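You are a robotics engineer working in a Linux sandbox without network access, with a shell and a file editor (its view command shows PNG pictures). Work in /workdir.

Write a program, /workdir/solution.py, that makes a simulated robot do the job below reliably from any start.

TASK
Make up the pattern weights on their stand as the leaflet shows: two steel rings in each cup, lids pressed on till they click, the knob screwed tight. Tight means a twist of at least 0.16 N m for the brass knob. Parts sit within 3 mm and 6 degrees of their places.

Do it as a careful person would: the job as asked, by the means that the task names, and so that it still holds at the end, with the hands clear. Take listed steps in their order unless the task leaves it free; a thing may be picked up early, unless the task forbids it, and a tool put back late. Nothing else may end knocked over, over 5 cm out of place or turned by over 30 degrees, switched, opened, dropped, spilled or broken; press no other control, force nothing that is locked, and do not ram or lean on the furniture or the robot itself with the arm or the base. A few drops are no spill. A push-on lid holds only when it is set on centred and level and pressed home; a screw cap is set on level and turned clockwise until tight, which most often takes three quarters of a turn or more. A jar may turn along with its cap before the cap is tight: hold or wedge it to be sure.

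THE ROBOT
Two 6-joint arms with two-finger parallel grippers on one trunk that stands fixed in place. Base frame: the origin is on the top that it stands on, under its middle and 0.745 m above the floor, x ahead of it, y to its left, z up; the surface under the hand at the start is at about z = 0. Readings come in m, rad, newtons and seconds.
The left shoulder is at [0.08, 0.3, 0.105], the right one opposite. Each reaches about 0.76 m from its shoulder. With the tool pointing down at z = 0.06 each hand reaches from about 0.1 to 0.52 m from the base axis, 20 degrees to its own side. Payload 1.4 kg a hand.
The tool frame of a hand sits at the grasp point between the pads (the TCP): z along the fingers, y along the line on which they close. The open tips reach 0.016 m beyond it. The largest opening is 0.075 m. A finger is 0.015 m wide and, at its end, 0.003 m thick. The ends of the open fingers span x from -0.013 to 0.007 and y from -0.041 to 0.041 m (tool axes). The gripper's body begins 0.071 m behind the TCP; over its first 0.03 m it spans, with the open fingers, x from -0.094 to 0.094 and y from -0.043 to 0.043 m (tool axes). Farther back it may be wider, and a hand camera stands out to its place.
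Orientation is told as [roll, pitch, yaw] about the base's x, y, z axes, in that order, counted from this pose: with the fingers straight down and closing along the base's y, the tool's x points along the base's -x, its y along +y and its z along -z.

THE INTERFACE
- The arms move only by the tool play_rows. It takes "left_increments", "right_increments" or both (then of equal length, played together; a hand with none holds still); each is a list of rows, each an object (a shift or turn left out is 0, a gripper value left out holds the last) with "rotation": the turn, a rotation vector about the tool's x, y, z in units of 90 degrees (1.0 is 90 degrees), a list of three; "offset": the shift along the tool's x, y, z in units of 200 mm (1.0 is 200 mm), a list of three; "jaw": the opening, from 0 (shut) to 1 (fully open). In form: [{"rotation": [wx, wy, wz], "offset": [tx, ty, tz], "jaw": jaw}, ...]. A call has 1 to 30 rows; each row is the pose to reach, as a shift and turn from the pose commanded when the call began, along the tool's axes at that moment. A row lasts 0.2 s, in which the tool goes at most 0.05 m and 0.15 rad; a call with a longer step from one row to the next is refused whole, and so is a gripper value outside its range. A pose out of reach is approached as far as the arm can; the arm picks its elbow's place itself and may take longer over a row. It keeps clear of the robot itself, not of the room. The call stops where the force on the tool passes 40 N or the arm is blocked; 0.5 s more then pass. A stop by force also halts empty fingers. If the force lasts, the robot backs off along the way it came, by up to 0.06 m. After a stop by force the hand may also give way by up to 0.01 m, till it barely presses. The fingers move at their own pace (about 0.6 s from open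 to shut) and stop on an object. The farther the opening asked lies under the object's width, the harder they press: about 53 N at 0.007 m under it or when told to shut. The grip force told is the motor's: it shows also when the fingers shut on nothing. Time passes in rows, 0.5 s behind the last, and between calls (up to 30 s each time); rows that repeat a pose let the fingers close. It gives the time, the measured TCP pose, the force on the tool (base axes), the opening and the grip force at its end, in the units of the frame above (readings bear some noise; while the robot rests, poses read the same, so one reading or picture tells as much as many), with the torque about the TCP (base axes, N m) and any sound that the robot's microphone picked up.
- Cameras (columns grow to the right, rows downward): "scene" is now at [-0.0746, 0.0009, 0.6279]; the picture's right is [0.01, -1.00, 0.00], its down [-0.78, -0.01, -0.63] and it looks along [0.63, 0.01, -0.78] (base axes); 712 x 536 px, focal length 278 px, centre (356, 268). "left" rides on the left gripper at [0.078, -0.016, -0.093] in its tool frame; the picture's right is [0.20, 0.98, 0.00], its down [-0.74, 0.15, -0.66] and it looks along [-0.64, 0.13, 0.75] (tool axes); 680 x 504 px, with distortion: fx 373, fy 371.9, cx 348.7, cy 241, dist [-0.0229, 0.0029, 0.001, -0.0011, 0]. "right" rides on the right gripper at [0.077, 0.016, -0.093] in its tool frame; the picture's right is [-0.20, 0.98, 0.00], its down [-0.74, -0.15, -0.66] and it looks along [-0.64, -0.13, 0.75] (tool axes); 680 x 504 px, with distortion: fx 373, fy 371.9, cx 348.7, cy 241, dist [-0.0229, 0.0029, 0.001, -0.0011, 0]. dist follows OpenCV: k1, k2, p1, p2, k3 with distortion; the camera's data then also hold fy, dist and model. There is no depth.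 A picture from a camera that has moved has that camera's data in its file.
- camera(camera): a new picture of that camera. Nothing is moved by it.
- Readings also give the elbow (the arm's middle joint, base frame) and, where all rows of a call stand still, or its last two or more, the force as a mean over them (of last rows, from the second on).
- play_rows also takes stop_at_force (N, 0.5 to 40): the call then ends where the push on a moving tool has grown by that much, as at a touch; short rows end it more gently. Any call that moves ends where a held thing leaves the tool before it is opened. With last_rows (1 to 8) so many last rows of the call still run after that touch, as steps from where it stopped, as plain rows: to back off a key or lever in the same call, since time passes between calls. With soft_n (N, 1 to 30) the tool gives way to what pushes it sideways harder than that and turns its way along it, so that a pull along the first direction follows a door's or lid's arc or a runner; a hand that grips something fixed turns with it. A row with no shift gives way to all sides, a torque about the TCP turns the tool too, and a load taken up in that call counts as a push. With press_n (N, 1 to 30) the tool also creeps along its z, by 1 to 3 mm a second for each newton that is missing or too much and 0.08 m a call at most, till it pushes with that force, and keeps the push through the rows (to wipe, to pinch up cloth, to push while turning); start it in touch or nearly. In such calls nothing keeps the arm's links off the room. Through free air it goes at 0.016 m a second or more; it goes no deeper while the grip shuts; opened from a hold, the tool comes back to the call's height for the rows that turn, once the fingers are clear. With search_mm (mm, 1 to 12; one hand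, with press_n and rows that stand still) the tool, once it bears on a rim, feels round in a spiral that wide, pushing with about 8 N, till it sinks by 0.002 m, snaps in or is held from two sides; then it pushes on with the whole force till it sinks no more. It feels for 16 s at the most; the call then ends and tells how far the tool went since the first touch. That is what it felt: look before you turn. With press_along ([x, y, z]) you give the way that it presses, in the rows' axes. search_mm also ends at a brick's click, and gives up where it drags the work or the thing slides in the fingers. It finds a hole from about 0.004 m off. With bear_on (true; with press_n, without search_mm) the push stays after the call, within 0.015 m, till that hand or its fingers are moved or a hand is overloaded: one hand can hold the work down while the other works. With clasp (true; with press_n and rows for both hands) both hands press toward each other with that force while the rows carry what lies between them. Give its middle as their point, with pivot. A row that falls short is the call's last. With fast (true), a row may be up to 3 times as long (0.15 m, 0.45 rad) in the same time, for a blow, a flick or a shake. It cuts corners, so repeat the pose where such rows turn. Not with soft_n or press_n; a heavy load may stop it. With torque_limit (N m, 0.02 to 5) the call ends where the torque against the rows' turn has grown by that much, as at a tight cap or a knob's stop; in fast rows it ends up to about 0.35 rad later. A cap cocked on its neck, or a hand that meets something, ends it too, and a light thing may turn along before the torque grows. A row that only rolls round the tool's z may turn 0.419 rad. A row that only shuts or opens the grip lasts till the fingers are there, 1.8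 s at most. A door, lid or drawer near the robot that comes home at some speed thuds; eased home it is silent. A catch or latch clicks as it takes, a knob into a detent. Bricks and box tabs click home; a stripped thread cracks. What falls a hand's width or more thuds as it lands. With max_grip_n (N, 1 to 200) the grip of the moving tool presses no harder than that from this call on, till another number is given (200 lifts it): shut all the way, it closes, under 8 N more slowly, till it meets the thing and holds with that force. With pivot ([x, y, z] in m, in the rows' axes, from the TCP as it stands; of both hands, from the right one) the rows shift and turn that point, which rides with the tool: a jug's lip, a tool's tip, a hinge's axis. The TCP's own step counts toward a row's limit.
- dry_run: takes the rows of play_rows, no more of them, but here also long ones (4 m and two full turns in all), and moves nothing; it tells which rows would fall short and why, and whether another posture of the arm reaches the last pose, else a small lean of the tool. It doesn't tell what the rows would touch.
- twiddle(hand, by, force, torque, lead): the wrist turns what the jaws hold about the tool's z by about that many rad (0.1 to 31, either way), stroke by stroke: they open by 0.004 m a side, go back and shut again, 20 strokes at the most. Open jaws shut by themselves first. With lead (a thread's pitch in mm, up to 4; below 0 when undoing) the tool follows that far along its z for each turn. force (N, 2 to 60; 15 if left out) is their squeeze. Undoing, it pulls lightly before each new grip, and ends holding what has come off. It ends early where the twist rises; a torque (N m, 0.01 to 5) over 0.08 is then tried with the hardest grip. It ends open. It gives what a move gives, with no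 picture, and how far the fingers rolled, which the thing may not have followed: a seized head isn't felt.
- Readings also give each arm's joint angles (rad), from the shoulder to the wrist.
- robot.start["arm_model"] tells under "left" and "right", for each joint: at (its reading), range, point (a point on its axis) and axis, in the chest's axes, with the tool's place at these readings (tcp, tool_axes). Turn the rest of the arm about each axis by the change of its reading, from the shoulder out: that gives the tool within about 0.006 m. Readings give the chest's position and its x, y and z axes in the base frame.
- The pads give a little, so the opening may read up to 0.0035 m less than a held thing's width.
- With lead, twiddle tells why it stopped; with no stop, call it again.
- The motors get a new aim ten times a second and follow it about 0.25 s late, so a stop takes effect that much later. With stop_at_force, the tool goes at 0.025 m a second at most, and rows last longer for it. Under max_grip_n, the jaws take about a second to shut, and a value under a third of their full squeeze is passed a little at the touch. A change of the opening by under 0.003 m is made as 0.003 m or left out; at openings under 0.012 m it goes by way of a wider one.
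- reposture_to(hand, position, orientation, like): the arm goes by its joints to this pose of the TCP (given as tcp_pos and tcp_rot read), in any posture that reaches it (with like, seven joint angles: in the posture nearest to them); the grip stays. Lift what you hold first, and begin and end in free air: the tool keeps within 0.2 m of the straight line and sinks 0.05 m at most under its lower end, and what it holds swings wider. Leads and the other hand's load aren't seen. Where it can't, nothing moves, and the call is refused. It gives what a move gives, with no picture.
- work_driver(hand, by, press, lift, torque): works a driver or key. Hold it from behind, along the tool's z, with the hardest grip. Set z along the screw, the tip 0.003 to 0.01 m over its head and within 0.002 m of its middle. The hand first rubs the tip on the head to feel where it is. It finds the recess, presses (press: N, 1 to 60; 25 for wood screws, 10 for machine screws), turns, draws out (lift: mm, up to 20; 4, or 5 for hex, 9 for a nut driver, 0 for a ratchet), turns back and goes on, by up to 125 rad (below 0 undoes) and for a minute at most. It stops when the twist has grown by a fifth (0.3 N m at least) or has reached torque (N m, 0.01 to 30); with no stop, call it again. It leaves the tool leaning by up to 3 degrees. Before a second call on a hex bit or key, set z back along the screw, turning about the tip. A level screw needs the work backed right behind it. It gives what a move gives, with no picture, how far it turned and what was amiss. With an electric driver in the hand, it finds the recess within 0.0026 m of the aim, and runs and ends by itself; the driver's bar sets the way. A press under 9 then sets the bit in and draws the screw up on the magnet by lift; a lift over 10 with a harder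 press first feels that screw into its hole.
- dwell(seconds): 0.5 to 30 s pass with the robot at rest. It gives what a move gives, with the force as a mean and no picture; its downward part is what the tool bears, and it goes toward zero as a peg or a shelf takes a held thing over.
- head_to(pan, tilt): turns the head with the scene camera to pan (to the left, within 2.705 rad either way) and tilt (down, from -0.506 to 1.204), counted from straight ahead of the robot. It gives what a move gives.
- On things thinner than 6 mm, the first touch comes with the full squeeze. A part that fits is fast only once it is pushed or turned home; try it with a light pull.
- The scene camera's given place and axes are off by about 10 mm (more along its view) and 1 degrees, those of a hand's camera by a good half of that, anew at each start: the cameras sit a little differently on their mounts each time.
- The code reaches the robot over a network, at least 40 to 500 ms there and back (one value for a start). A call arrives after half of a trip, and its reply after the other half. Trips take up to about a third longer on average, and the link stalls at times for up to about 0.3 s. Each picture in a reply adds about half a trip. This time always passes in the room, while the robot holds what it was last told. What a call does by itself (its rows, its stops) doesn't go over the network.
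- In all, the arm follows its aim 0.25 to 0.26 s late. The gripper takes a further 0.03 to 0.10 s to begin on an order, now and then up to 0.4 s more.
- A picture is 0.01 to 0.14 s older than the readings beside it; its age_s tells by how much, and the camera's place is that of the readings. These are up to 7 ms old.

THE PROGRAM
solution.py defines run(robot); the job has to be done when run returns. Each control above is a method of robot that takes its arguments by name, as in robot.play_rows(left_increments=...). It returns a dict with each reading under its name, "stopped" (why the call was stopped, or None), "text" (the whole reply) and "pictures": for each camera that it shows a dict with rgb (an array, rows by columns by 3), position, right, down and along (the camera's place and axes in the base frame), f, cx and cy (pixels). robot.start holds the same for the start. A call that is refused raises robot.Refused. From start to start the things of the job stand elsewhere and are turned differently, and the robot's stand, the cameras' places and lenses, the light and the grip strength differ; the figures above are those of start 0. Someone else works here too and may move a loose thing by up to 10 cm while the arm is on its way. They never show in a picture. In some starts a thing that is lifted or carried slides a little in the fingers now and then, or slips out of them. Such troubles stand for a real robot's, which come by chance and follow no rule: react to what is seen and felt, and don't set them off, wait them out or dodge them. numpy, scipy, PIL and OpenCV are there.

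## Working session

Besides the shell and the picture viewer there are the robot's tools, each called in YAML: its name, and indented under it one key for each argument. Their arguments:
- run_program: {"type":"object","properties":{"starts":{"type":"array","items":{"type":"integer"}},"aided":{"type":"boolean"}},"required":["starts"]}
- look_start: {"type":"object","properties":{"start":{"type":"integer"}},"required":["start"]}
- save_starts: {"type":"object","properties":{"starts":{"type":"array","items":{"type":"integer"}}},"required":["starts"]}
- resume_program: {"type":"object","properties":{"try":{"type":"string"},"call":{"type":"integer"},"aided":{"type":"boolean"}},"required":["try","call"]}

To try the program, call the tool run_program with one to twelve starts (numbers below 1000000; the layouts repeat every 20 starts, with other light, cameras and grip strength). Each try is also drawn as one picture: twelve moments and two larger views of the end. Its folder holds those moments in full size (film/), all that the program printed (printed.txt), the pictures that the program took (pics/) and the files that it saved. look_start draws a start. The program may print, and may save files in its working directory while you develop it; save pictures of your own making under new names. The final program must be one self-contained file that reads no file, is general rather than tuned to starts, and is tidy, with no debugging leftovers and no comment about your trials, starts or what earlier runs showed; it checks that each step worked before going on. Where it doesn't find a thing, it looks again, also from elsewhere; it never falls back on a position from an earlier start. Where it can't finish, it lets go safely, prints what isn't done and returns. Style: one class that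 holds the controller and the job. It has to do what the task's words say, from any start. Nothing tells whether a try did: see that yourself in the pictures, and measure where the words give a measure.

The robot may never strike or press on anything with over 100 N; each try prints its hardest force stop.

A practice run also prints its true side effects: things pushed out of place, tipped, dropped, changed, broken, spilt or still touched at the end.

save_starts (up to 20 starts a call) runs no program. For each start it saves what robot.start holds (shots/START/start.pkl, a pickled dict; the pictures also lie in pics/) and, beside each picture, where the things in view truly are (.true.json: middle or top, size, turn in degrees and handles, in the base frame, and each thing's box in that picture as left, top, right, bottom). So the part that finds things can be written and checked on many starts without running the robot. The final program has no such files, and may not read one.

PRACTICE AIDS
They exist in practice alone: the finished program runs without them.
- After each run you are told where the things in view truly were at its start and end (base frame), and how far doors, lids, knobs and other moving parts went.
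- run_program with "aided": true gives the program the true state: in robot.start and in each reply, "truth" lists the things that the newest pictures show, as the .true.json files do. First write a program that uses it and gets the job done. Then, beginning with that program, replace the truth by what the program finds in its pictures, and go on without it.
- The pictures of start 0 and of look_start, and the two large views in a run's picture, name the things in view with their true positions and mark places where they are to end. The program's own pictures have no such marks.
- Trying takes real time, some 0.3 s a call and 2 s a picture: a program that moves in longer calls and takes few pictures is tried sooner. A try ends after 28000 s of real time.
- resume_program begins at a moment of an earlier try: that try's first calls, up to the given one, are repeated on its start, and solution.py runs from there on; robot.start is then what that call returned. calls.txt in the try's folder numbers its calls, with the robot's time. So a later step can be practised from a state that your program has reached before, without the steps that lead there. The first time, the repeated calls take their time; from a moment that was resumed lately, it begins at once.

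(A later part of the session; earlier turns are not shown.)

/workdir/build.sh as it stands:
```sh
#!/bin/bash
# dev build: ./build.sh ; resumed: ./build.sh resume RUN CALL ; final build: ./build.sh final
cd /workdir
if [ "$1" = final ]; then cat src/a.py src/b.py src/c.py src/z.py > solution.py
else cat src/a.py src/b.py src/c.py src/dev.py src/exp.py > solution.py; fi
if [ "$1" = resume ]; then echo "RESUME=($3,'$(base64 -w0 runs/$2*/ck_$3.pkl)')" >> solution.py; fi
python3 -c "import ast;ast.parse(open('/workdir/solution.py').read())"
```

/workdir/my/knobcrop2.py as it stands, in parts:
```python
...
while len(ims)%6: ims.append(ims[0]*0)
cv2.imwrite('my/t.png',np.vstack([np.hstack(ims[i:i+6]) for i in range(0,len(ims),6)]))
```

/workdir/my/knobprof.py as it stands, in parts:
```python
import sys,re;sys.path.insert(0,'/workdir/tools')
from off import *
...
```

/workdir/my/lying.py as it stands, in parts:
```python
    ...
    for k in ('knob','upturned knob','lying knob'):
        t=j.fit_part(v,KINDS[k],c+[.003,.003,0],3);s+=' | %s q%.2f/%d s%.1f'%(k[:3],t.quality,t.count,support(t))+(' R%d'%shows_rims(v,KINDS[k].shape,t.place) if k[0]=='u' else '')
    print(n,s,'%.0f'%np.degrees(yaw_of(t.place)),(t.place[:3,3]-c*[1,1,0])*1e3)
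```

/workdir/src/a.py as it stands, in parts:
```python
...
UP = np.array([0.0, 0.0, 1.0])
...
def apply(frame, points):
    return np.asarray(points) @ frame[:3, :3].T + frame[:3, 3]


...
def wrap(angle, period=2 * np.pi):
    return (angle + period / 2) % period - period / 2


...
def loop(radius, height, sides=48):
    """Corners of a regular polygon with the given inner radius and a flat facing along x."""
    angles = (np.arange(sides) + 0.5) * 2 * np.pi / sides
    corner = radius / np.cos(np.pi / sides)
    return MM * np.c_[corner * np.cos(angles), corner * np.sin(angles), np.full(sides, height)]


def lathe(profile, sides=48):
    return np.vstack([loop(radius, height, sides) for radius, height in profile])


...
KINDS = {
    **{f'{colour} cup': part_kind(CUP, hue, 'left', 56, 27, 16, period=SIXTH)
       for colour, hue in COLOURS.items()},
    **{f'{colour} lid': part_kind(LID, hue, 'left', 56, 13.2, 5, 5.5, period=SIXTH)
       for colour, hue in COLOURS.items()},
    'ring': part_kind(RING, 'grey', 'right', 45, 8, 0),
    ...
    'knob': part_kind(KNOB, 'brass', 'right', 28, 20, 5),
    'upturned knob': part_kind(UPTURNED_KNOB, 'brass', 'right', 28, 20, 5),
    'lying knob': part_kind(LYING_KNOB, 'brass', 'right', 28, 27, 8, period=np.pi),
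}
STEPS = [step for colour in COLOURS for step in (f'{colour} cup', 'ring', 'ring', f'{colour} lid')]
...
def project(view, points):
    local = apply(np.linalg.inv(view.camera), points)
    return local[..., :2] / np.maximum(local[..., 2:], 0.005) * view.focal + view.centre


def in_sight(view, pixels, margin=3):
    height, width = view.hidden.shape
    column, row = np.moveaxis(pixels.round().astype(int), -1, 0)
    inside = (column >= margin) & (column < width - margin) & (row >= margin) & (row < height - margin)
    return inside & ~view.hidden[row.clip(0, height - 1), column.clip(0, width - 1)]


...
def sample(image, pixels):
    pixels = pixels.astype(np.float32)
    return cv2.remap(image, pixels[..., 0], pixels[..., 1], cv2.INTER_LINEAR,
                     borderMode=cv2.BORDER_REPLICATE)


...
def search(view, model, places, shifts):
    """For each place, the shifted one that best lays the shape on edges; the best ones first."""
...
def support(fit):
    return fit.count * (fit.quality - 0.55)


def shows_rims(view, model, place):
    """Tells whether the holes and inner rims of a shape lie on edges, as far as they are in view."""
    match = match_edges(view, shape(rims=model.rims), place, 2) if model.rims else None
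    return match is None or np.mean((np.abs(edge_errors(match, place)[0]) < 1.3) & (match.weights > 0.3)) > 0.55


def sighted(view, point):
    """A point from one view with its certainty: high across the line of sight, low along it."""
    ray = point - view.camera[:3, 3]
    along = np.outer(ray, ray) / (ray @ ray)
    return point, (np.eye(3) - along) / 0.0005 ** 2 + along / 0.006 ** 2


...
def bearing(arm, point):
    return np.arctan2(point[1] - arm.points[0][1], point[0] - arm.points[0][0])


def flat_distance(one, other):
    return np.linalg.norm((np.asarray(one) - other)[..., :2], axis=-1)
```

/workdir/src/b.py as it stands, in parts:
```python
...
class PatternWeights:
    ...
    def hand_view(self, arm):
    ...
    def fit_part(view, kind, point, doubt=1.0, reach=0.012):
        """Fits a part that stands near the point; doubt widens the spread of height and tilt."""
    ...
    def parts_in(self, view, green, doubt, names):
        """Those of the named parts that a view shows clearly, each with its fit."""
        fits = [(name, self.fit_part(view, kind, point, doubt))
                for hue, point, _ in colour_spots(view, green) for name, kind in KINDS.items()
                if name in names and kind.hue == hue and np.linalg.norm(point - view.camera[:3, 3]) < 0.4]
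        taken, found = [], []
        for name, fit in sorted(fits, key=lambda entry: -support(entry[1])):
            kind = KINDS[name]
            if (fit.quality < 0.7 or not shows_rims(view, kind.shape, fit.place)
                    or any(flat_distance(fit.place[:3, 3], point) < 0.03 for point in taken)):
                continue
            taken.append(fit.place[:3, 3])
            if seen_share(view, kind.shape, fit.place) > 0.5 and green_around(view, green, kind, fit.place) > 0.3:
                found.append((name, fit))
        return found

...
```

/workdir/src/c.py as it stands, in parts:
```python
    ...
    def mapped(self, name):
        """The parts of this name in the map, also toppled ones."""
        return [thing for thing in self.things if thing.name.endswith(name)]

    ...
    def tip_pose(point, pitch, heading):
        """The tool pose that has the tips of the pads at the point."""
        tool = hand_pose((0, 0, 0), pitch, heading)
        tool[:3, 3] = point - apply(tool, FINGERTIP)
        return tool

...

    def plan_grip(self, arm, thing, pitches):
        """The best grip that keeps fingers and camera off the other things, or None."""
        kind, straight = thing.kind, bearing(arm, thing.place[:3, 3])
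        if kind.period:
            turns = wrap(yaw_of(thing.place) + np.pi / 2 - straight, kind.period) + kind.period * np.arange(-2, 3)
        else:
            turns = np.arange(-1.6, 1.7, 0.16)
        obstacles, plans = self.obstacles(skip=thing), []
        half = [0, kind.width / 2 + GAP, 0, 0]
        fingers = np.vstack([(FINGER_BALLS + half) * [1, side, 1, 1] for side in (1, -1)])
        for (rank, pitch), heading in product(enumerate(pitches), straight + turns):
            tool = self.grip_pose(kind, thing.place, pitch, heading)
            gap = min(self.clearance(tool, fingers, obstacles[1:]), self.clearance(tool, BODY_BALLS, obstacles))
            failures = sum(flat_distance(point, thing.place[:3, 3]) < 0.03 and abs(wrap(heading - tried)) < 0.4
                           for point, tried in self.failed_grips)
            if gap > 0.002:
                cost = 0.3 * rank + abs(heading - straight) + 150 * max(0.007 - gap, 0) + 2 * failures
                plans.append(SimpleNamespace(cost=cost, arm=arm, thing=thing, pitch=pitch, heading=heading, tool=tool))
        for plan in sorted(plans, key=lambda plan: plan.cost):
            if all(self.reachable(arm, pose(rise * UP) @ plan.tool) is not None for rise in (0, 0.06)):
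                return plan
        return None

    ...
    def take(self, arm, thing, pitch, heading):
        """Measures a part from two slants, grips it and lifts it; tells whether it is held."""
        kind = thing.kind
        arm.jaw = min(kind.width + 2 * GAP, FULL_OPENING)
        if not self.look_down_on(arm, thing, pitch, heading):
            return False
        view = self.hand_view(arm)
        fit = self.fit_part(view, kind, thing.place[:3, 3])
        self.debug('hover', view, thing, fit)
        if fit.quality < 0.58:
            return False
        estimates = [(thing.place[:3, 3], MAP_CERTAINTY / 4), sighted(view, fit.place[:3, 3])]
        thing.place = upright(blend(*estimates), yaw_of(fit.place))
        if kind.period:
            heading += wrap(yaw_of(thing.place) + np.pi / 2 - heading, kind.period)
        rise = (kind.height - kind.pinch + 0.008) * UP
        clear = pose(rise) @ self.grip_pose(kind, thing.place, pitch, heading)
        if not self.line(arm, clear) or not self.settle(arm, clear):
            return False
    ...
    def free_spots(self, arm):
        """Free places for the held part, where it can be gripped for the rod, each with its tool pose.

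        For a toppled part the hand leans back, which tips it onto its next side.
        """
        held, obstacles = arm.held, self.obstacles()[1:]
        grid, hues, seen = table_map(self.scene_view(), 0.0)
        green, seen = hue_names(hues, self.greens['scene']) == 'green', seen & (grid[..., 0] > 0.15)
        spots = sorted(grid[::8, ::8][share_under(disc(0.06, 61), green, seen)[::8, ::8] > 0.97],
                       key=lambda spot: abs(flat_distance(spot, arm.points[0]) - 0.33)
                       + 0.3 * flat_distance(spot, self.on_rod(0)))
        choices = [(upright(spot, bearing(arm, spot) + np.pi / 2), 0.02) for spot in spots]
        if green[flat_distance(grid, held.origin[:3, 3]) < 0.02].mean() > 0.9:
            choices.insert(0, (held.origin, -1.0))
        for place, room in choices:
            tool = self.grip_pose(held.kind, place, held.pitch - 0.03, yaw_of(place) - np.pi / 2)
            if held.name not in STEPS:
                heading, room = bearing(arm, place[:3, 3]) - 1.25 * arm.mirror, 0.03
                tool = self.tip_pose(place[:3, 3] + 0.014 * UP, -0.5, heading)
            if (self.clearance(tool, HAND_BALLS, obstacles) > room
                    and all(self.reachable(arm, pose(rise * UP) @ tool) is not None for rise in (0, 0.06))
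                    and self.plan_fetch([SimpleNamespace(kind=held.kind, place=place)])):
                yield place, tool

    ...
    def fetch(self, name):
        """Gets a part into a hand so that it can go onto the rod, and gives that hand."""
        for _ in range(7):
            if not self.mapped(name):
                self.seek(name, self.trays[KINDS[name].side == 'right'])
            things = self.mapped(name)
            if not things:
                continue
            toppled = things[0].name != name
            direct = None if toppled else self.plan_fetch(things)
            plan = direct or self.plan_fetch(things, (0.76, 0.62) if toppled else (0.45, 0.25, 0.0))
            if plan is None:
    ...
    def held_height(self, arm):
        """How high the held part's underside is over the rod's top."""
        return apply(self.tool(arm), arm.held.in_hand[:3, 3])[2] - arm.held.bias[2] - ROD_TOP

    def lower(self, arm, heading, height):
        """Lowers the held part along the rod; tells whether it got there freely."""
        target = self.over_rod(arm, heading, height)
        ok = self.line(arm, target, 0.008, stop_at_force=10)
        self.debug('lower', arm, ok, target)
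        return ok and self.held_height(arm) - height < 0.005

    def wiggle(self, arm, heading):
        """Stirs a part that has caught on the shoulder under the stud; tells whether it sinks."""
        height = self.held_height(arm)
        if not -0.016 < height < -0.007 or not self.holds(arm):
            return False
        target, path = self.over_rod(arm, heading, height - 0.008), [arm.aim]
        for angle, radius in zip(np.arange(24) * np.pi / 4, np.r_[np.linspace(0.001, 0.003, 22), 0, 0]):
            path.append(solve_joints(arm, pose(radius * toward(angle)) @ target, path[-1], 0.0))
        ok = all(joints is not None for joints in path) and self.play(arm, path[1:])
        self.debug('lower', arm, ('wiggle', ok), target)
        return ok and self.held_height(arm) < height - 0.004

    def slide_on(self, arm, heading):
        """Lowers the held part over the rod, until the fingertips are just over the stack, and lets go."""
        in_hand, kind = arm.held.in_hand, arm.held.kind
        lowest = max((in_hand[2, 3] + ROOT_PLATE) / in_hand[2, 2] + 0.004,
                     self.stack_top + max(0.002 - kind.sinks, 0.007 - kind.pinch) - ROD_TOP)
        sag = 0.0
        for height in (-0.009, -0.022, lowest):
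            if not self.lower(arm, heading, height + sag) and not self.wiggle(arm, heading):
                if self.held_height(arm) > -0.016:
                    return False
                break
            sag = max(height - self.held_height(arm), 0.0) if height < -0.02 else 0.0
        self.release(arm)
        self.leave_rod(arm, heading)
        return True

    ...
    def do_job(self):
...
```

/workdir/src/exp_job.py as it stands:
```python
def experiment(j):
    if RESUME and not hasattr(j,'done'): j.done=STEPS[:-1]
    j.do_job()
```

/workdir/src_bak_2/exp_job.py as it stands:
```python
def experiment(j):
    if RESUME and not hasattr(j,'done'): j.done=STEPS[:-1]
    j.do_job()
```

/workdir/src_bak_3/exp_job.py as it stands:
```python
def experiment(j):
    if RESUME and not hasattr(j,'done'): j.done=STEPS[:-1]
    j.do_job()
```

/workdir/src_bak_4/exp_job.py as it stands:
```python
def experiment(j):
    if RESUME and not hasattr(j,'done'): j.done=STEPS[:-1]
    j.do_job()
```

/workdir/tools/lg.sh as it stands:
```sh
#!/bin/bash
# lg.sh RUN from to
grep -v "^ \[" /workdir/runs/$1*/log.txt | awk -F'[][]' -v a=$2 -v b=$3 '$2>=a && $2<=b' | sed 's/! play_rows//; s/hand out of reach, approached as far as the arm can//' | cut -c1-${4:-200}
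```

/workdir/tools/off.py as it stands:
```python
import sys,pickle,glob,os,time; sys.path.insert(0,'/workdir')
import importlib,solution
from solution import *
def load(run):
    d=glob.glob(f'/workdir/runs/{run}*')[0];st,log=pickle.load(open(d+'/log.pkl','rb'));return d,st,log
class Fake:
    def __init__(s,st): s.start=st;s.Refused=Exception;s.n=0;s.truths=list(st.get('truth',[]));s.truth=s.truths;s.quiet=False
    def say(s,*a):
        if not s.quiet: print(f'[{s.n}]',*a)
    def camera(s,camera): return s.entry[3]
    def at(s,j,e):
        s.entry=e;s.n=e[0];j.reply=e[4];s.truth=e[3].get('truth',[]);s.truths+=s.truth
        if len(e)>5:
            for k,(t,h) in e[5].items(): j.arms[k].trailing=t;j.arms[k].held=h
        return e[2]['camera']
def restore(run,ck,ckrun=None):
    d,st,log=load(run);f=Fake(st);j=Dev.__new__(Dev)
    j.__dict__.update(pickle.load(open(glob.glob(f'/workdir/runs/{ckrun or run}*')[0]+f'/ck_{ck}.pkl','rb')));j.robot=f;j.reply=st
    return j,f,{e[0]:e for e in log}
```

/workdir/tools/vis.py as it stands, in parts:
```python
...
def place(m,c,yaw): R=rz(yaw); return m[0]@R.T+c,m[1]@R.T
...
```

```bash
cd /workdir && cat > my/knobcrop3.py <<'E'
import sys;sys.path.insert(0,'/workdir/tools')
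from off import *
j,f,L=restore(sys.argv[1],int(sys.argv[2]),sys.argv[3])
ims=[]
for n in sorted(L):
    side=f.at(j,L[n])
    if side=='scene': continue
    k=[t for t in L[n][3]['truth'] if 'knob' in t['name']]
    if not k: continue
    v=j.hand_view(j.arms[side]);c=np.array(k[0]['centre'])
    d=np.linalg.norm(c-v.camera[:3,3]);u=project(v,c[None])
    if d>.3 or c[2]>.1: continue
    r=int(.024/d*372*1.15);x,y=u[0].round().astype(int)
    im=cv2.getRectSubPix(v.image,(2*r,2*r),(float(x),float(y)))[::-1,::-1,::-1].astype(np.uint8)
    im=cv2.resize(im,(220,220),interpolation=cv2.INTER_CUBIC)
    s=''
    for name in ('knob','upturned knob','lying knob'):
        t=j.fit_part(v,KINDS[name],c+[.003,.003,0],3);s+=' | %s q%.2f/%d s%.1f'%(name[:3],t.quality,t.count,support(t))+(' R%d'%shows_rims(v,KINDS[name].shape,t.place) if name[0]=='u' else '')
    print(n,'tilt',k[0]['tilt'],'z',c[2],s)
    cv2.putText(im,'%d%s t%d z%d'%(n,side[0],k[0]['tilt'],c[2]*1e3),(3,14),0,.5,(0,255,255),1);ims.append(im)
ims=ims[:18]
while len(ims)%6: ims.append(ims[0]*0)
cv2.imwrite('my/t.png',np.vstack([np.hstack(ims[i:i+6]) for i in range(0,len(ims),6)]))
E
python3 my/knobcrop3.py 048_start24 502 047_start24
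```

```text
506 tilt 0 z 0.015  | kno q0.90/59 s20.6 | upt q0.72/69 s12.0 R0 | lyi q0.70/60 s9.0
509 tilt 0 z 0.015  | kno q0.88/65 s21.2 | upt q0.66/74 s8.3 R0 | lyi q0.63/68 s5.6
521 tilt 180 z 0.015  | kno q0.95/39 s15.5 | upt q0.91/46 s16.7 R1 | lyi q0.79/38 s9.1
523 tilt 180 z 0.015  | kno q0.79/43 s10.3 | upt q0.90/50 s17.5 R1 | lyi q0.74/47 s9.1
528 tilt 180 z 0.015  | kno q0.67/58 s7.1 | upt q0.75/69 s14.0 R1 | lyi q0.61/64 s3.8
533 tilt 180 z 0.015  | kno q0.86/65 s20.2 | upt q0.84/75 s21.7 R1 | lyi q0.56/68 s0.6
549 tilt 90 z 0.018  | kno q0.55/44 s-0.2 | upt q0.60/52 s2.4 R0 | lyi q0.90/40 s14.0
552 tilt 90 z 0.018  | kno q0.60/47 s2.1 | upt q0.59/56 s2.2 R1 | lyi q0.91/44 s15.8
558 tilt 90 z 0.018  | kno q0.59/59 s2.5 | upt q0.53/70 s-1.5 R0 | lyi q0.84/58 s17.1
563 tilt 90 z 0.018  | kno q0.52/60 s-2.0 | upt q0.46/68 s-6.4 R0 | lyi q0.75/67 s13.2
580 tilt 23 z 0.02  | kno q0.57/37 s0.6 | upt q0.56/43 s0.3 R1 | lyi q0.79/38 s9.1
582 tilt 23 z 0.02  | kno q0.62/45 s3.2 | upt q0.57/53 s0.8 R0 | lyi q0.78/45 s10.2
588 tilt 23 z 0.02  | kno q0.50/58 s-2.9 | upt q0.50/68 s-3.4 R1 | lyi q0.57/58 s1.1
595 tilt 23 z 0.02  | kno q0.51/39 s-1.5 | upt q0.55/47 s0.1 R1 | lyi q0.85/40 s12.0
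597 tilt 23 z 0.02  | kno q0.56/45 s0.2 | upt q0.53/53 s-1.2 R0 | lyi q0.76/45 s9.2
601 tilt 23 z 0.02  | kno q0.49/59 s-3.5 | upt q0.49/69 s-4.0 R0 | lyi q0.53/59 s-1.5
606 tilt 23 z 0.02  | kno q0.53/36 s-0.8 | upt q0.57/46 s0.7 R1 | lyi q0.82/39 s10.5
608 tilt 23 z 0.02  | kno q0.58/45 s1.2 | upt q0.52/52 s-1.6 R0 | lyi q0.73/45 s8.2
612 tilt 23 z 0.02  | kno q0.47/57 s-4.4 | upt q0.44/68 s-7.4 R0 | lyi q0.51/59 s-2.5
617 tilt 23 z 0.02  | kno q0.53/36 s-0.8 | upt q0.58/45 s1.2 R1 | lyi q0.76/38 s8.1
619 tilt 23 z 0.02  | kno q0.67/45 s5.2 | upt q0.57/53 s0.8 R0 | lyi q0.71/45 s7.2
623 tilt 23 z 0.02  | kno q0.57/58 s1.1 | upt q0.46/68 s-6.4 R1 | lyi q0.54/61 s-0.5
630 tilt 23 z 0.02  | kno q0.51/39 s-1.5 | upt q0.57/46 s0.7 R1 | lyi q0.78/40 s9.0
632 tilt 23 z 0.02  | kno q0.56/45 s0.2 | upt q0.60/52 s2.4 R0 | lyi q0.76/45 s9.2
638 tilt 23 z 0.02  | kno q0.54/59 s-0.5 | upt q0.49/69 s-4.0 R0 | lyi q0.58/59 s1.5
643 tilt 23 z 0.02  | kno q0.46/61 s-5.6 | upt q0.45/67 s-6.9 R0 | lyi q0.55/65 s0.2
```

View /workdir/my/t.png

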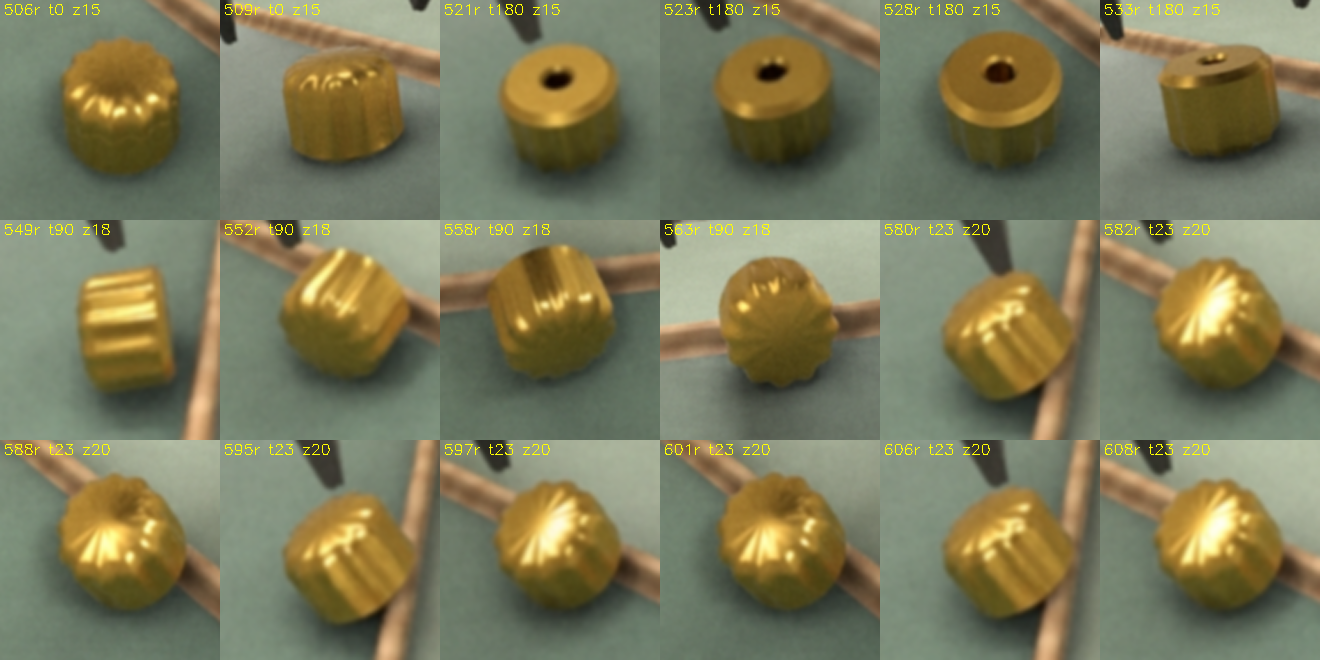

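```bash
cd /workdir && cat > tools/ed.py <<'E'
A,B,C,D='/workdir/src/a.py','/workdir/src/b.py','/workdir/src/c.py','/workdir/src/dev.py'
def sub(path,a,b,n=1):
    s=open(path).read();assert s.count(a)>=1,(path,a);assert n==0 or s.count(a)==n,(path,a,s.count(a));open(path,'w').write(s.replace(a,b))
E
python3 - <<'E'
import sys;sys.path.insert(0,'tools')
from ed import *
sub(C,"        if green[flat_distance(grid, held.origin[:3, 3]) < 0.02].mean() > 0.9:","        if held.name in STEPS and green[flat_distance(grid, held.origin[:3, 3]) < 0.02].mean() > 0.9:")
sub(C,'''                heading, room = bearing(arm, place[:3, 3]) - 1.25 * arm.mirror, 0.03
                tool = self.tip_pose(place[:3, 3] + 0.014 * UP, -0.5, heading)
''','''                tool = self.tip_pose(place[:3, 3] + 0.017 * UP, -0.5, bearing(arm, place[:3, 3]) - 1.25 * arm.mirror)
''')
sub(C,"        for _ in range(7):\n            if not self.mapped(name):","        for _ in range(9):\n            if not self.mapped(name):")
sub(C,'''            failures = sum(flat_distance(point, thing.place[:3, 3]) < 0.03 and abs(wrap(heading - tried)) < 0.4
                           for point, tried in self.failed_grips)
''','''            failures = sum(abs(wrap(heading - tried)) < 0.4 for tried in self.failed_headings(thing))
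''')
sub(C,'''    def plan_grip(self, arm, thing, pitches):''','''    def failed_headings(self, thing):
        return [heading for point, heading in self.failed_grips if flat_distance(point, thing.place[:3, 3]) < 0.03]

    def plan_grip(self, arm, thing, pitches):''')
sub(C,"        if fit.quality < 0.58:\n","        if fit.quality < (0.45 if self.failed_headings(thing) else 0.58):\n")
E
./build.sh resume 047_start24 502
```

```text
(no output)
```

resume_program:
  try: "047_start24"
  call: 502
  aided: true

```text
start 24: the program ran to its end; ended at 1728 s after 96 calls; force stops 0; side effects: none; picture: runs/049_start24/film.png
truly, at the start (base frame, m): weight stand middle [0.359, 0.072, 0.083], turned -91.0 degrees; weight cup middle [0.279, 0.299, 0.018], turned -105.0 degrees; steel ring middle [0.29, -0.105, 0.009], turned -88.0 degrees; steel ring middle [0.385, -0.102, 0.009], turned -88.0 degrees; weight cup middle [0.326, 0.477, 0.018], turned -105.0 degrees; steel ring middle [0.293, -0.177, 0.009], turned -88.0 degrees; steel ring middle [0.388, -0.174, 0.009], turned -88.0 degrees; weight cup middle [0.302, 0.388, 0.018], turned -105.0 degrees; steel ring middle [0.295, -0.249, 0.009], turned -88.0 degrees; steel ring middle [0.39, -0.246, 0.009], turned -88.0 degrees; ring pincushion middle [0.393, -0.315, 0.018], turned -88.0 degrees; weight lid middle [0.399, 0.363, 0.012], turned -105.0 degrees; weight lid middle [0.376, 0.274, 0.012], turned -105.0 degrees; weight lid middle [0.423, 0.452, 0.012], turned -105.0 degrees; brass knob middle [0.298, -0.318, 0.015], turned -88.0 degrees; cup tray middle [0.351, 0.375, 0.007], turned -105.0 degrees
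truly, at the end (base frame, m): weight stand middle [0.359, 0.072, 0.083], turned -91.0 degrees; weight cup middle [0.36, 0.071, 0.037], turned 150.0 degrees; weight cup middle [0.36, 0.072, 0.072], turned 150.0 degrees; weight cup middle [0.359, 0.072, 0.106], turned 150.0 degrees; ring pincushion middle [0.359, 0.072, 0.14], turned -33.0 degrees; weight lid middle [0.36, 0.071, 0.052], turned 150.0 degrees; weight lid middle [0.36, 0.072, 0.086], turned -150.0 degrees; weight lid middle [0.359, 0.072, 0.121], turned 149.0 degrees; brass knob middle [0.359, 0.072, 0.165], turned -15.0 degrees; cup tray middle [0.351, 0.375, 0.007], turned -105.0 degrees; ring tray middle [0.344, -0.208, 0.007], turned -88.0 degrees
```

```bash
cd /workdir && tools/lg.sh 049_start24 502 700 150 | sed 's/; the commanded pose is now the measured one//; s/c37.*p14/p14/' | grep -v -E "stroke|settle|~play"
```

```text
[502]    fetch knob right [ 299.8 -320.2    5. ] 0.7 -23
[506]   hover knob q 0.88 [ 0.8 -2.5 -2. ] blend [-0.5 -1.5  0. ]
[509]   hover knob q 0.88 [ 0.2 -0.3  1.7] blend [ 0.9 -0.7  1. ]
[509]   placed [ 298.2 -321.3    7. ] minus true [ 0.2 -3.3]
[512]   grip lag (fwd,left,up) [-2.8 -0.4 -3.1] tip z 8.8 [-0.9, -0.3, 0.6]
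[522]   view right q 0.97/32 0.77/35 d [-2.4  0.4  9.4] stand [ 3.6 -0.4  1. ] tilt 1.3
[522]   view left q 1.00/13 0.90/114 d [-0.7  0.5  7.8] stand [ 0.1 -1.5 -0.1] tilt 1.4
[522]   aim [-1.2  1.6  8.6] bias [ 2.7 -2.2  1.5] in_hand [ 4.   0.4 18.8] true [('stand', 359, 72, 83, -91.0, 0)] [('knob', 358, 73, 184, -15.0, 1)]
[524]   lower True lag [1.  1.1 6.6] tip z 165.5 [0.9, 1.2, 2.1]
[526]    set h 51.6 tip [  1.6  -3.7 165.1] hh -1.7 Tz -0.01 o 0.0268 s83:-91 p140:-34 k174:-15
[527]    back h 71.2 tip [  2.   -3.3 161.3] hh -5.6 Tz -0.51 o 0.027 s83:-91 p140:-34 k171:-12
[528]    turned h 11.2 tip [ -0.   -2.1 161.1] hh -5.7 Tz 0.03 o 0.027 s83:-91 p140:-34 k170:-71
[529]    pulled h 11.4 tip [ -0.8  -1.9 161.5] hh -5.4 Tz 0.03 o 0.027 s83:-91 p140:-34 k170:-71
[531] checkpoint knob started 1468.6
[568] checkpoint knob run down 1647.5
[573]    friction [0. 0. 0. 6.]
[576]    tighten h 56.2 tip [  3.    0.2 163.4]  Tz 0.05 o 0.026 s83:-91 p140:-33 k165:-86
[577]    tighten h 11.3 tip [  2.7  -1.4 162.8]  Tz 0.07 o 0.026 s83:-91 p140:-33 k165:-131
[578]    tighten h 0.2 tip [  2.7  -1.7 162.8]  Tz 0.04 o 0.026 s83:-91 p140:-33 k165:-143
[581]    tighten h 56.3 tip [  2.8   0.1 163.2]  Tz 0.03 o 0.0265 s83:-91 p140:-33 k165:170
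[582]    tighten h 10.8 tip [  2.4  -1.7 162.7]  Tz 0.06 o 0.0265 s83:-91 p140:-33 k165:124
[583]    tighten h 0.0 tip [  2.3  -2.  162.5]  Tz 0.03 o 0.0265 s83:-91 p140:-33 k165:113
[586]    tighten h 56.6 tip [  2.6  -0.5 163.2]  Tz 0.08 o 0.0268 s83:-91 p140:-33 k165:67
[587]    tighten h 11.1 tip [  1.8  -1.6 162.4]  Tz 0.05 o 0.0268 s83:-91 p140:-33 k165:21
[588]    tighten h 0.2 tip [  1.4  -2.  162.4]  Tz 0.08 o 0.0268 s83:-91 p140:-33 k165:10
[591]    tighten h 58.8 tip [  5.2   3.2 162.5]  Tz 0.31 o 0.026 s83:-91 p140:-33 k165:-15
[594]    tighten h 79.7 tip [  3.5   2.7 162.3]  Tz 0.45 o 0.0268 s83:-91 p140:-33 k165:-15
[598] checkpoint knob 1727.9
[598] end 1727.9 487.61814975738525
```

```bash
cd /workdir && cat > src/exp.py <<'E'
def experiment(j):
    for t in j.things:
        if t.name=='knob': t.name='upturned knob';t.kind=KINDS[t.name]
    j.do_job()
E
./build.sh resume 047_start17 465; grep checkpoint runs/047_start17/log.txt | tail -5
```

```text
[395] checkpoint ring 1138.8
[436] checkpoint purple lid 1262.1
[465] checkpoint pincushion 1346.2
[493] checkpoint knob started 1438.8
[529] checkpoint knob run down 1616.5
```

resume_program:
  try: "047_start17"
  call: 465
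  aided: true

```text
start 17: the program ran to its end; ended at 2052 s after 223 calls; force stops 0; side effects: none; picture: runs/050_start17/film.png
truly, at the start (base frame, m): weight stand middle [0.338, 0.038, 0.083], turned -100.0 degrees; weight cup middle [0.267, 0.246, 0.018], turned -81.0 degrees; steel ring middle [0.271, -0.152, 0.009], turned -97.0 degrees; steel ring middle [0.366, -0.164, 0.009], turned -97.0 degrees; steel ring middle [0.263, -0.224, 0.009], turned -97.0 degrees; steel ring middle [0.357, -0.235, 0.009], turned -97.0 degrees; weight cup middle [0.252, 0.337, 0.018], turned -81.0 degrees; steel ring middle [0.254, -0.295, 0.009], turned -97.0 degrees; steel ring middle [0.348, -0.307, 0.009], turned -97.0 degrees; ring pincushion middle [0.34, -0.375, 0.018], turned -97.0 degrees; weight lid middle [0.35, 0.353, 0.012], turned -81.0 degrees; weight lid middle [0.366, 0.262, 0.012], turned -81.0 degrees; weight lid middle [0.335, 0.444, 0.012], turned -81.0 degrees; brass knob middle [0.246, -0.364, 0.015], turned -97.0 degrees; cup tray middle [0.301, 0.345, 0.007], turned -81.0 degrees; ring tray middle [0.308, -0.263, 0.007], turned -97.0 degrees
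truly, at the end (base frame, m): weight stand middle [0.338, 0.038, 0.083], turned -100.0 degrees; weight cup middle [0.337, 0.038, 0.037], turned 140.0 degrees; weight cup middle [0.337, 0.039, 0.072], turned 141.0 degrees; weight cup middle [0.337, 0.038, 0.106], turned -99.0 degrees; ring pincushion middle [0.337, 0.038, 0.14], turned -29.0 degrees; weight lid middle [0.337, 0.038, 0.052], turned -159.0 degrees; weight lid middle [0.337, 0.039, 0.086], turned -159.0 degrees; weight lid middle [0.337, 0.038, 0.121], turned -159.0 degrees; brass knob middle [0.338, 0.038, 0.165], turned -26.0 degrees; cup tray middle [0.301, 0.345, 0.007], turned -81.0 degrees; ring tray middle [0.309, -0.263, 0.007], turned -97.0 degrees
```

```bash
cd /workdir && cp src/exp_job.py src/exp.py; tools/lg.sh 050_start17 465 800 130 | sed 's/; the commanded pose is now the measured one//; s/c37.*p14/p14/' | grep -E "fetch|parts|put down|FAILED|!|tighten|set h|back h|checkpoint|force"
```

```text
[465]    fetch knob right [ 244.2 -368.4    5. ] 0.76 -57
[483]    put down [ 370. -216.    0.] [-1.3 -0.4  0.8]
[489]  parts lying knob:0.97
[491]  parts lying knob:0.98
[492]    fetch knob right [ 380.2 -223.9    2.8] 0.76 -57
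[508]    put down [ 370. -216.    0.] [-2.9 -0.7 -3. ]
[516]  parts knob:0.88
[518]  parts upturned knob:0.91
[520]    fetch knob right [ 378.4 -229.1    0.8] 0.76 13
[524]    TAKE FAILED 0.0424
[531]  parts upturned knob:0.97
[533]  parts upturned knob:0.88
[535]    fetch knob right [ 376.5 -228.5    2.4] 0.76 40
[552]    put down [ 370. -216.    0.] [ 1.1 -1.2  2.9]
[560]  parts lying knob:0.91
[562]  parts lying knob:0.95
[564]    fetch knob right [ 376.8 -231.1    2.4] 0.76 -58
[580]    put down [ 370. -216.    0.] [-2.3 -1.1 -3.1]
[587]  parts knob:1.00
[589]  parts upturned knob:0.91
[590]    fetch knob right [ 375.4 -222.1    0.9] 0.7 41
[612]    set h 50.8 tip [  0.3  -2.8 164. ] hh -3.1 Tz 0.01 o 0.0264 s83:-100 p140:-29 k173:-24
[616] checkpoint knob started 1772.5
[651] checkpoint knob run down 1948.7
[659]    tighten h 60.0 tip [  1.9  -0.1 160. ]  Tz 0.02 o 0.026 s83:-100 p140:-29 k165:-83
[660]    tighten h 14.6 tip [  2.   -1.1 160.7]  Tz 0.03 o 0.026 s83:-100 p140:-29 k165:-129
[661]    tighten h 0.3 tip [  1.8  -1.6 160. ]  Tz -0.03 o 0.026 s83:-100 p140:-29 k165:-143
[664]    tighten h 60.0 tip [  2.2   0.4 159.9]  Tz 0.06 o 0.026 s83:-100 p140:-29 k165:169
[665]    tighten h 14.5 tip [  2.2  -0.8 160.7]  Tz 0.05 o 0.026 s83:-100 p140:-29 k165:123
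[666]    tighten h 0.2 tip [  1.9  -1.5 160.3]  Tz 0.02 o 0.026 s83:-100 p140:-29 k165:109
[669]    tighten h 59.7 tip [  1.7  -0.3 159.8]  Tz 0.0 o 0.0256 s83:-100 p140:-29 k165:60
[670]    tighten h 14.3 tip [  1.6  -1.1 160.3]  Tz 0.06 o 0.0256 s83:-100 p140:-29 k165:14
[671]    tighten h 0.2 tip [  1.2  -1.6 160.1]  Tz 0.09 o 0.0256 s83:-100 p140:-29 k165:0
[674]    tighten h 62.1 tip [  4.2   3.6 159.3]  Tz 0.18 o 0.0268 s83:-100 p140:-29 k165:-26
[675]    tighten h 36.2 tip [  9.    5.4 160.7]  Tz 0.39 o 0.0256 s83:-100 p140:-29 k165:-26
[678]    tighten h 82.5 tip [  2.2   3.9 159.6]  Tz 0.31 o 0.026 s83:-100 p140:-29 k165:-26
[681]    tighten h 82.7 tip [  2.3   4.6 160.2]  Tz 0.27 o 0.026 s83:-100 p140:-29 k165:-26
[684]    tighten h 82.5 tip [  2.1   3.7 159.9]  Tz 0.33 o 0.026 s83:-100 p140:-29 k165:-26
[688] checkpoint knob 2051.4
```

```bash
cd /workdir && ./build.sh && cat > my/hole.py <<'E'
import sys,re;sys.path.insert(0,'/workdir/tools')
from off import *
def ratio(view,place):
    m=sample(view.image,project(view,apply(place,lathe([(r,19.6) for r in(0,1.5,3)],12)))[None]).sum(-1)
    a=sample(view.image,project(view,apply(place,loop(8,19.6)))[None]).sum(-1)
    return m.min()/np.median(a),m.min()/np.percentile(a,15)
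R={0:[],180:[]}
for run,ckr in [(r,r) for r in ['047_start15','047_start16','047_start18','047_start19','047_start26','047_start29','047_start33','047_start7','045_start0','045_start3','045_start8','045_start10','045_start11','045_start12','045_start14']]+[('048_start24','047_start24'),('050_start17','047_start17')]:
    txt=open(f'/workdir/runs/{ckr}/log.txt').read()
    ck=re.search(r'\[(\d+)\] checkpoint pincushion',txt)
    j,f,L=restore(run,int(ck.group(1)),ckr);f.quiet=True
    for n in sorted(L):
        k=[t for t in L[n][3].get('truth',[]) if 'knob' in t['name']]
        if not k or k[0]['centre'][2]>.03 or k[0]['tilt'] not in R or L[n][2]['camera']!='right' or 50<n<int(ck.group(1))-2: continue
        side=f.at(j,L[n]);c=np.array(k[0]['centre']);v=j.hand_view(j.arms[side])
        if np.linalg.norm(c-v.camera[:3,3])>.33 or not in_sight(v,project(v,c[None]),25)[0]: continue
        t=j.fit_part(v,KINDS['upturned knob' if k[0]['tilt'] else 'knob'],c,3)
        ray=c-v.camera[:3,3]
        if t.quality>.7 and -ray[2]/np.linalg.norm(ray)>.5: R[k[0]['tilt']].append(ratio(v,t.place))
np.set_printoptions(precision=2)
for k in R: print(k,len(R[k]),np.sort(np.array(R[k]),0).T[:,:14])
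E
python3 my/hole.py
```

```text
0 61 [[0.65 0.67 0.68 0.69 0.71 0.71 0.72 0.73 0.75 0.75 0.76 0.76 0.77 0.78]
 [0.78 0.78 0.79 0.8  0.8  0.8  0.82 0.83 0.83 0.84 0.85 0.85 0.85 0.85]]
180 6 [[0.04 0.05 0.06 0.08 0.12 0.18]
 [0.05 0.05 0.06 0.08 0.13 0.19]]
```

```bash
cd /workdir && python3 - <<'E'
import sys;sys.path.insert(0,'tools')
from ed import *
sub(A,'''def sighted(view, point):''','''def shows_hole(view, place):
    """Tells whether the upper face of a standing knob has the dark hole for the stud."""
    faces = lathe([(0, 19.6), (1.5, 19.6), (3, 19.6)]), loop(8, 19.6)
    middle, around = (sample(view.image, project(view, apply(place, face))[None]).sum(-1) for face in faces)
    return middle.min() < 0.4 * np.median(around)


def sighted(view, point):''')
sub(B,'''            if (fit.quality < 0.7 or not shows_rims(view, kind.shape, fit.place)
''','''            if (fit.quality < 0.7 or not shows_rims(view, kind.shape, fit.place)
                    or name == ('knob' if shows_hole(view, fit.place) else 'upturned knob')
''')
E
tools/lg.sh 047_start33 176 192 220; tools/lg.sh 047_start19 64 76 200
```

```text
[182]   inspect q 0.81/97 [-0.3 -0.4  0.9] yaw 0.6 tilt 0.3 [('stand', 341, 146, 83, -94.0, 0)] [('cup', 342, 146, 37, -154.0, 0), ('ring', 341, 146, 40, -78.0, 0), ('lid', 342, 146, 53, -153.0, 0)]
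[182]   press right 0.92 1.007304920140223
[188]   settle 1 [ 1.  -0.2  0.1]
[188]   touch [ 1.  -0.3 12.1] [0.3, -0.6, -0.3]
[189]    {'fast': True} stopped in row 6 (right hand): the arm was blocked (hand on something outside); the commanded pose is now the measured one ['heard: snap']
[189]   touch [-1.6  0.8  4.4] [-0.5, -1.7, 0.5]
[190]   ~play right 3 from [102.5  34.5 180.3   2.1 157.5   0.9] to [102.5  33.  177.2   6.8 157.5   0.9] off [-0.   3.1 -1.5  8.1  0.2 -0.1]
[191]   ~play right 6 from [102.5  27.5 182.9   6.6 157.5   0.9] to [102.9   5.3 202.8   8.9 157.8   1.1] off [-0.1  3.4 -3.  10.1 -0.4  0.1]
[191] checkpoint white lid 488.1
[191]    fetch wooden cup left [309.1 517.    5. ] 0.76 57
[65]   view left q 0.90/93 0.91/77 d [-2.3 -1.1  7.1] stand [ 2.  -0.2  2.4] tilt 1.2
[65]   view right q 0.83/60 0.95/194 d [-1.5 -2.4  7.2] stand [ 0.5  0.9 -0.1] tilt 1.6
[65]   aim [-1.  -1.5  6.9] bias [-1.1  0.6  2.8] in_hand [15.5 -0.4 26.7] true [('stand', 383, -30, 83, -113.0, 0)] [('cup', 382, -32, 186, -113.0, 1)]
[68]   settle 3 [-0.3  0.7 -0.4]
[69]   lower True lag [ 0.1 -0.8 -0.7] tip z 171.7 [0.8, -1.5, 1.2]
[70]   lower True lag [-0.6  0.7  5.1] tip z 164.5 [1.0, -0.8, 0.6]
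[71]    {} None ['heard: thud']
```

```bash
cd /workdir && tools/lg.sh 047_start19 70 84 220; grep -H -A1 "  lower" runs/047_*/log.txt | grep -c lower; grep -h "  lower" runs/047_*/log.txt | awk '{print $3}' | sort | uniq -c
```

```text
[70]   lower True lag [-0.6  0.7  5.1] tip z 164.5 [1.0, -0.8, 0.6]
[71]    {} None ['heard: thud']
[78]   inspect q 0.90/148 [-0.8 -0.9  0.1] yaw 0.7 tilt 0.5 [('stand', 383, -30, 83, -113.0, 0)] [('stand', 383, -30, 83, -113.0, 0), ('cup', 382, -30, 37, -112.0, 0)]
[78] checkpoint white cup 228.0
[78]    fetch ring right [ 291.5 -206.3    5. ] 0.7 13
[83]   hover ring q 0.71 [-0.1  0.   0.6] blend [0.3 0.  0.1]
407
      8 ('wiggle',
    399 True
```

```bash
cd /workdir && python3 - <<'E'
import sys;sys.path.insert(0,'tools')
from ed import *
sub(C,'''            if not self.lower(arm, heading, height + sag) and not self.wiggle(arm, heading):
                if self.held_height(arm) > -0.016:
                    return False
                break
''','''            if not (self.lower(arm, heading, height + sag) or self.wiggle(arm, heading)
                    or self.held_height(arm) < -0.016):
                return False
''')
sub(C,"if not -0.016 < height < -0.007 or","if not -0.018 < height < -0.007 or")
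E
./build.sh; cat tools/sum.py
```

```text
import sys,glob,re
# short account of the runs of a batch: events in the dev log
for d in sorted(glob.glob(f'/workdir/runs/{sys.argv[1]}_*'),key=lambda p:int(p.split('start')[1])):
    try: L=open(d+'/log.txt').read().split('\n')
    except FileNotFoundError: continue
    ev=[]
    for l in L:
        n=l.split(']')[0][1:]
        for k in ('TAKE FAILED','MOUNT FAILED','wiggle','square','seek ','put down','REFUSED','pop','thud','crack','left the tool','blocked','out of reach','~force','Traceback'):
            if k in l: ev.append(f'{n}:{k.strip()}')
        if 'snap' in l and 'fast' not in l: ev.append(f'{n}:slow snap')
    print(d.split('/')[-1],' '.join(ev[:int(sys.argv[2]) if len(sys.argv)>2 else 22]))
```

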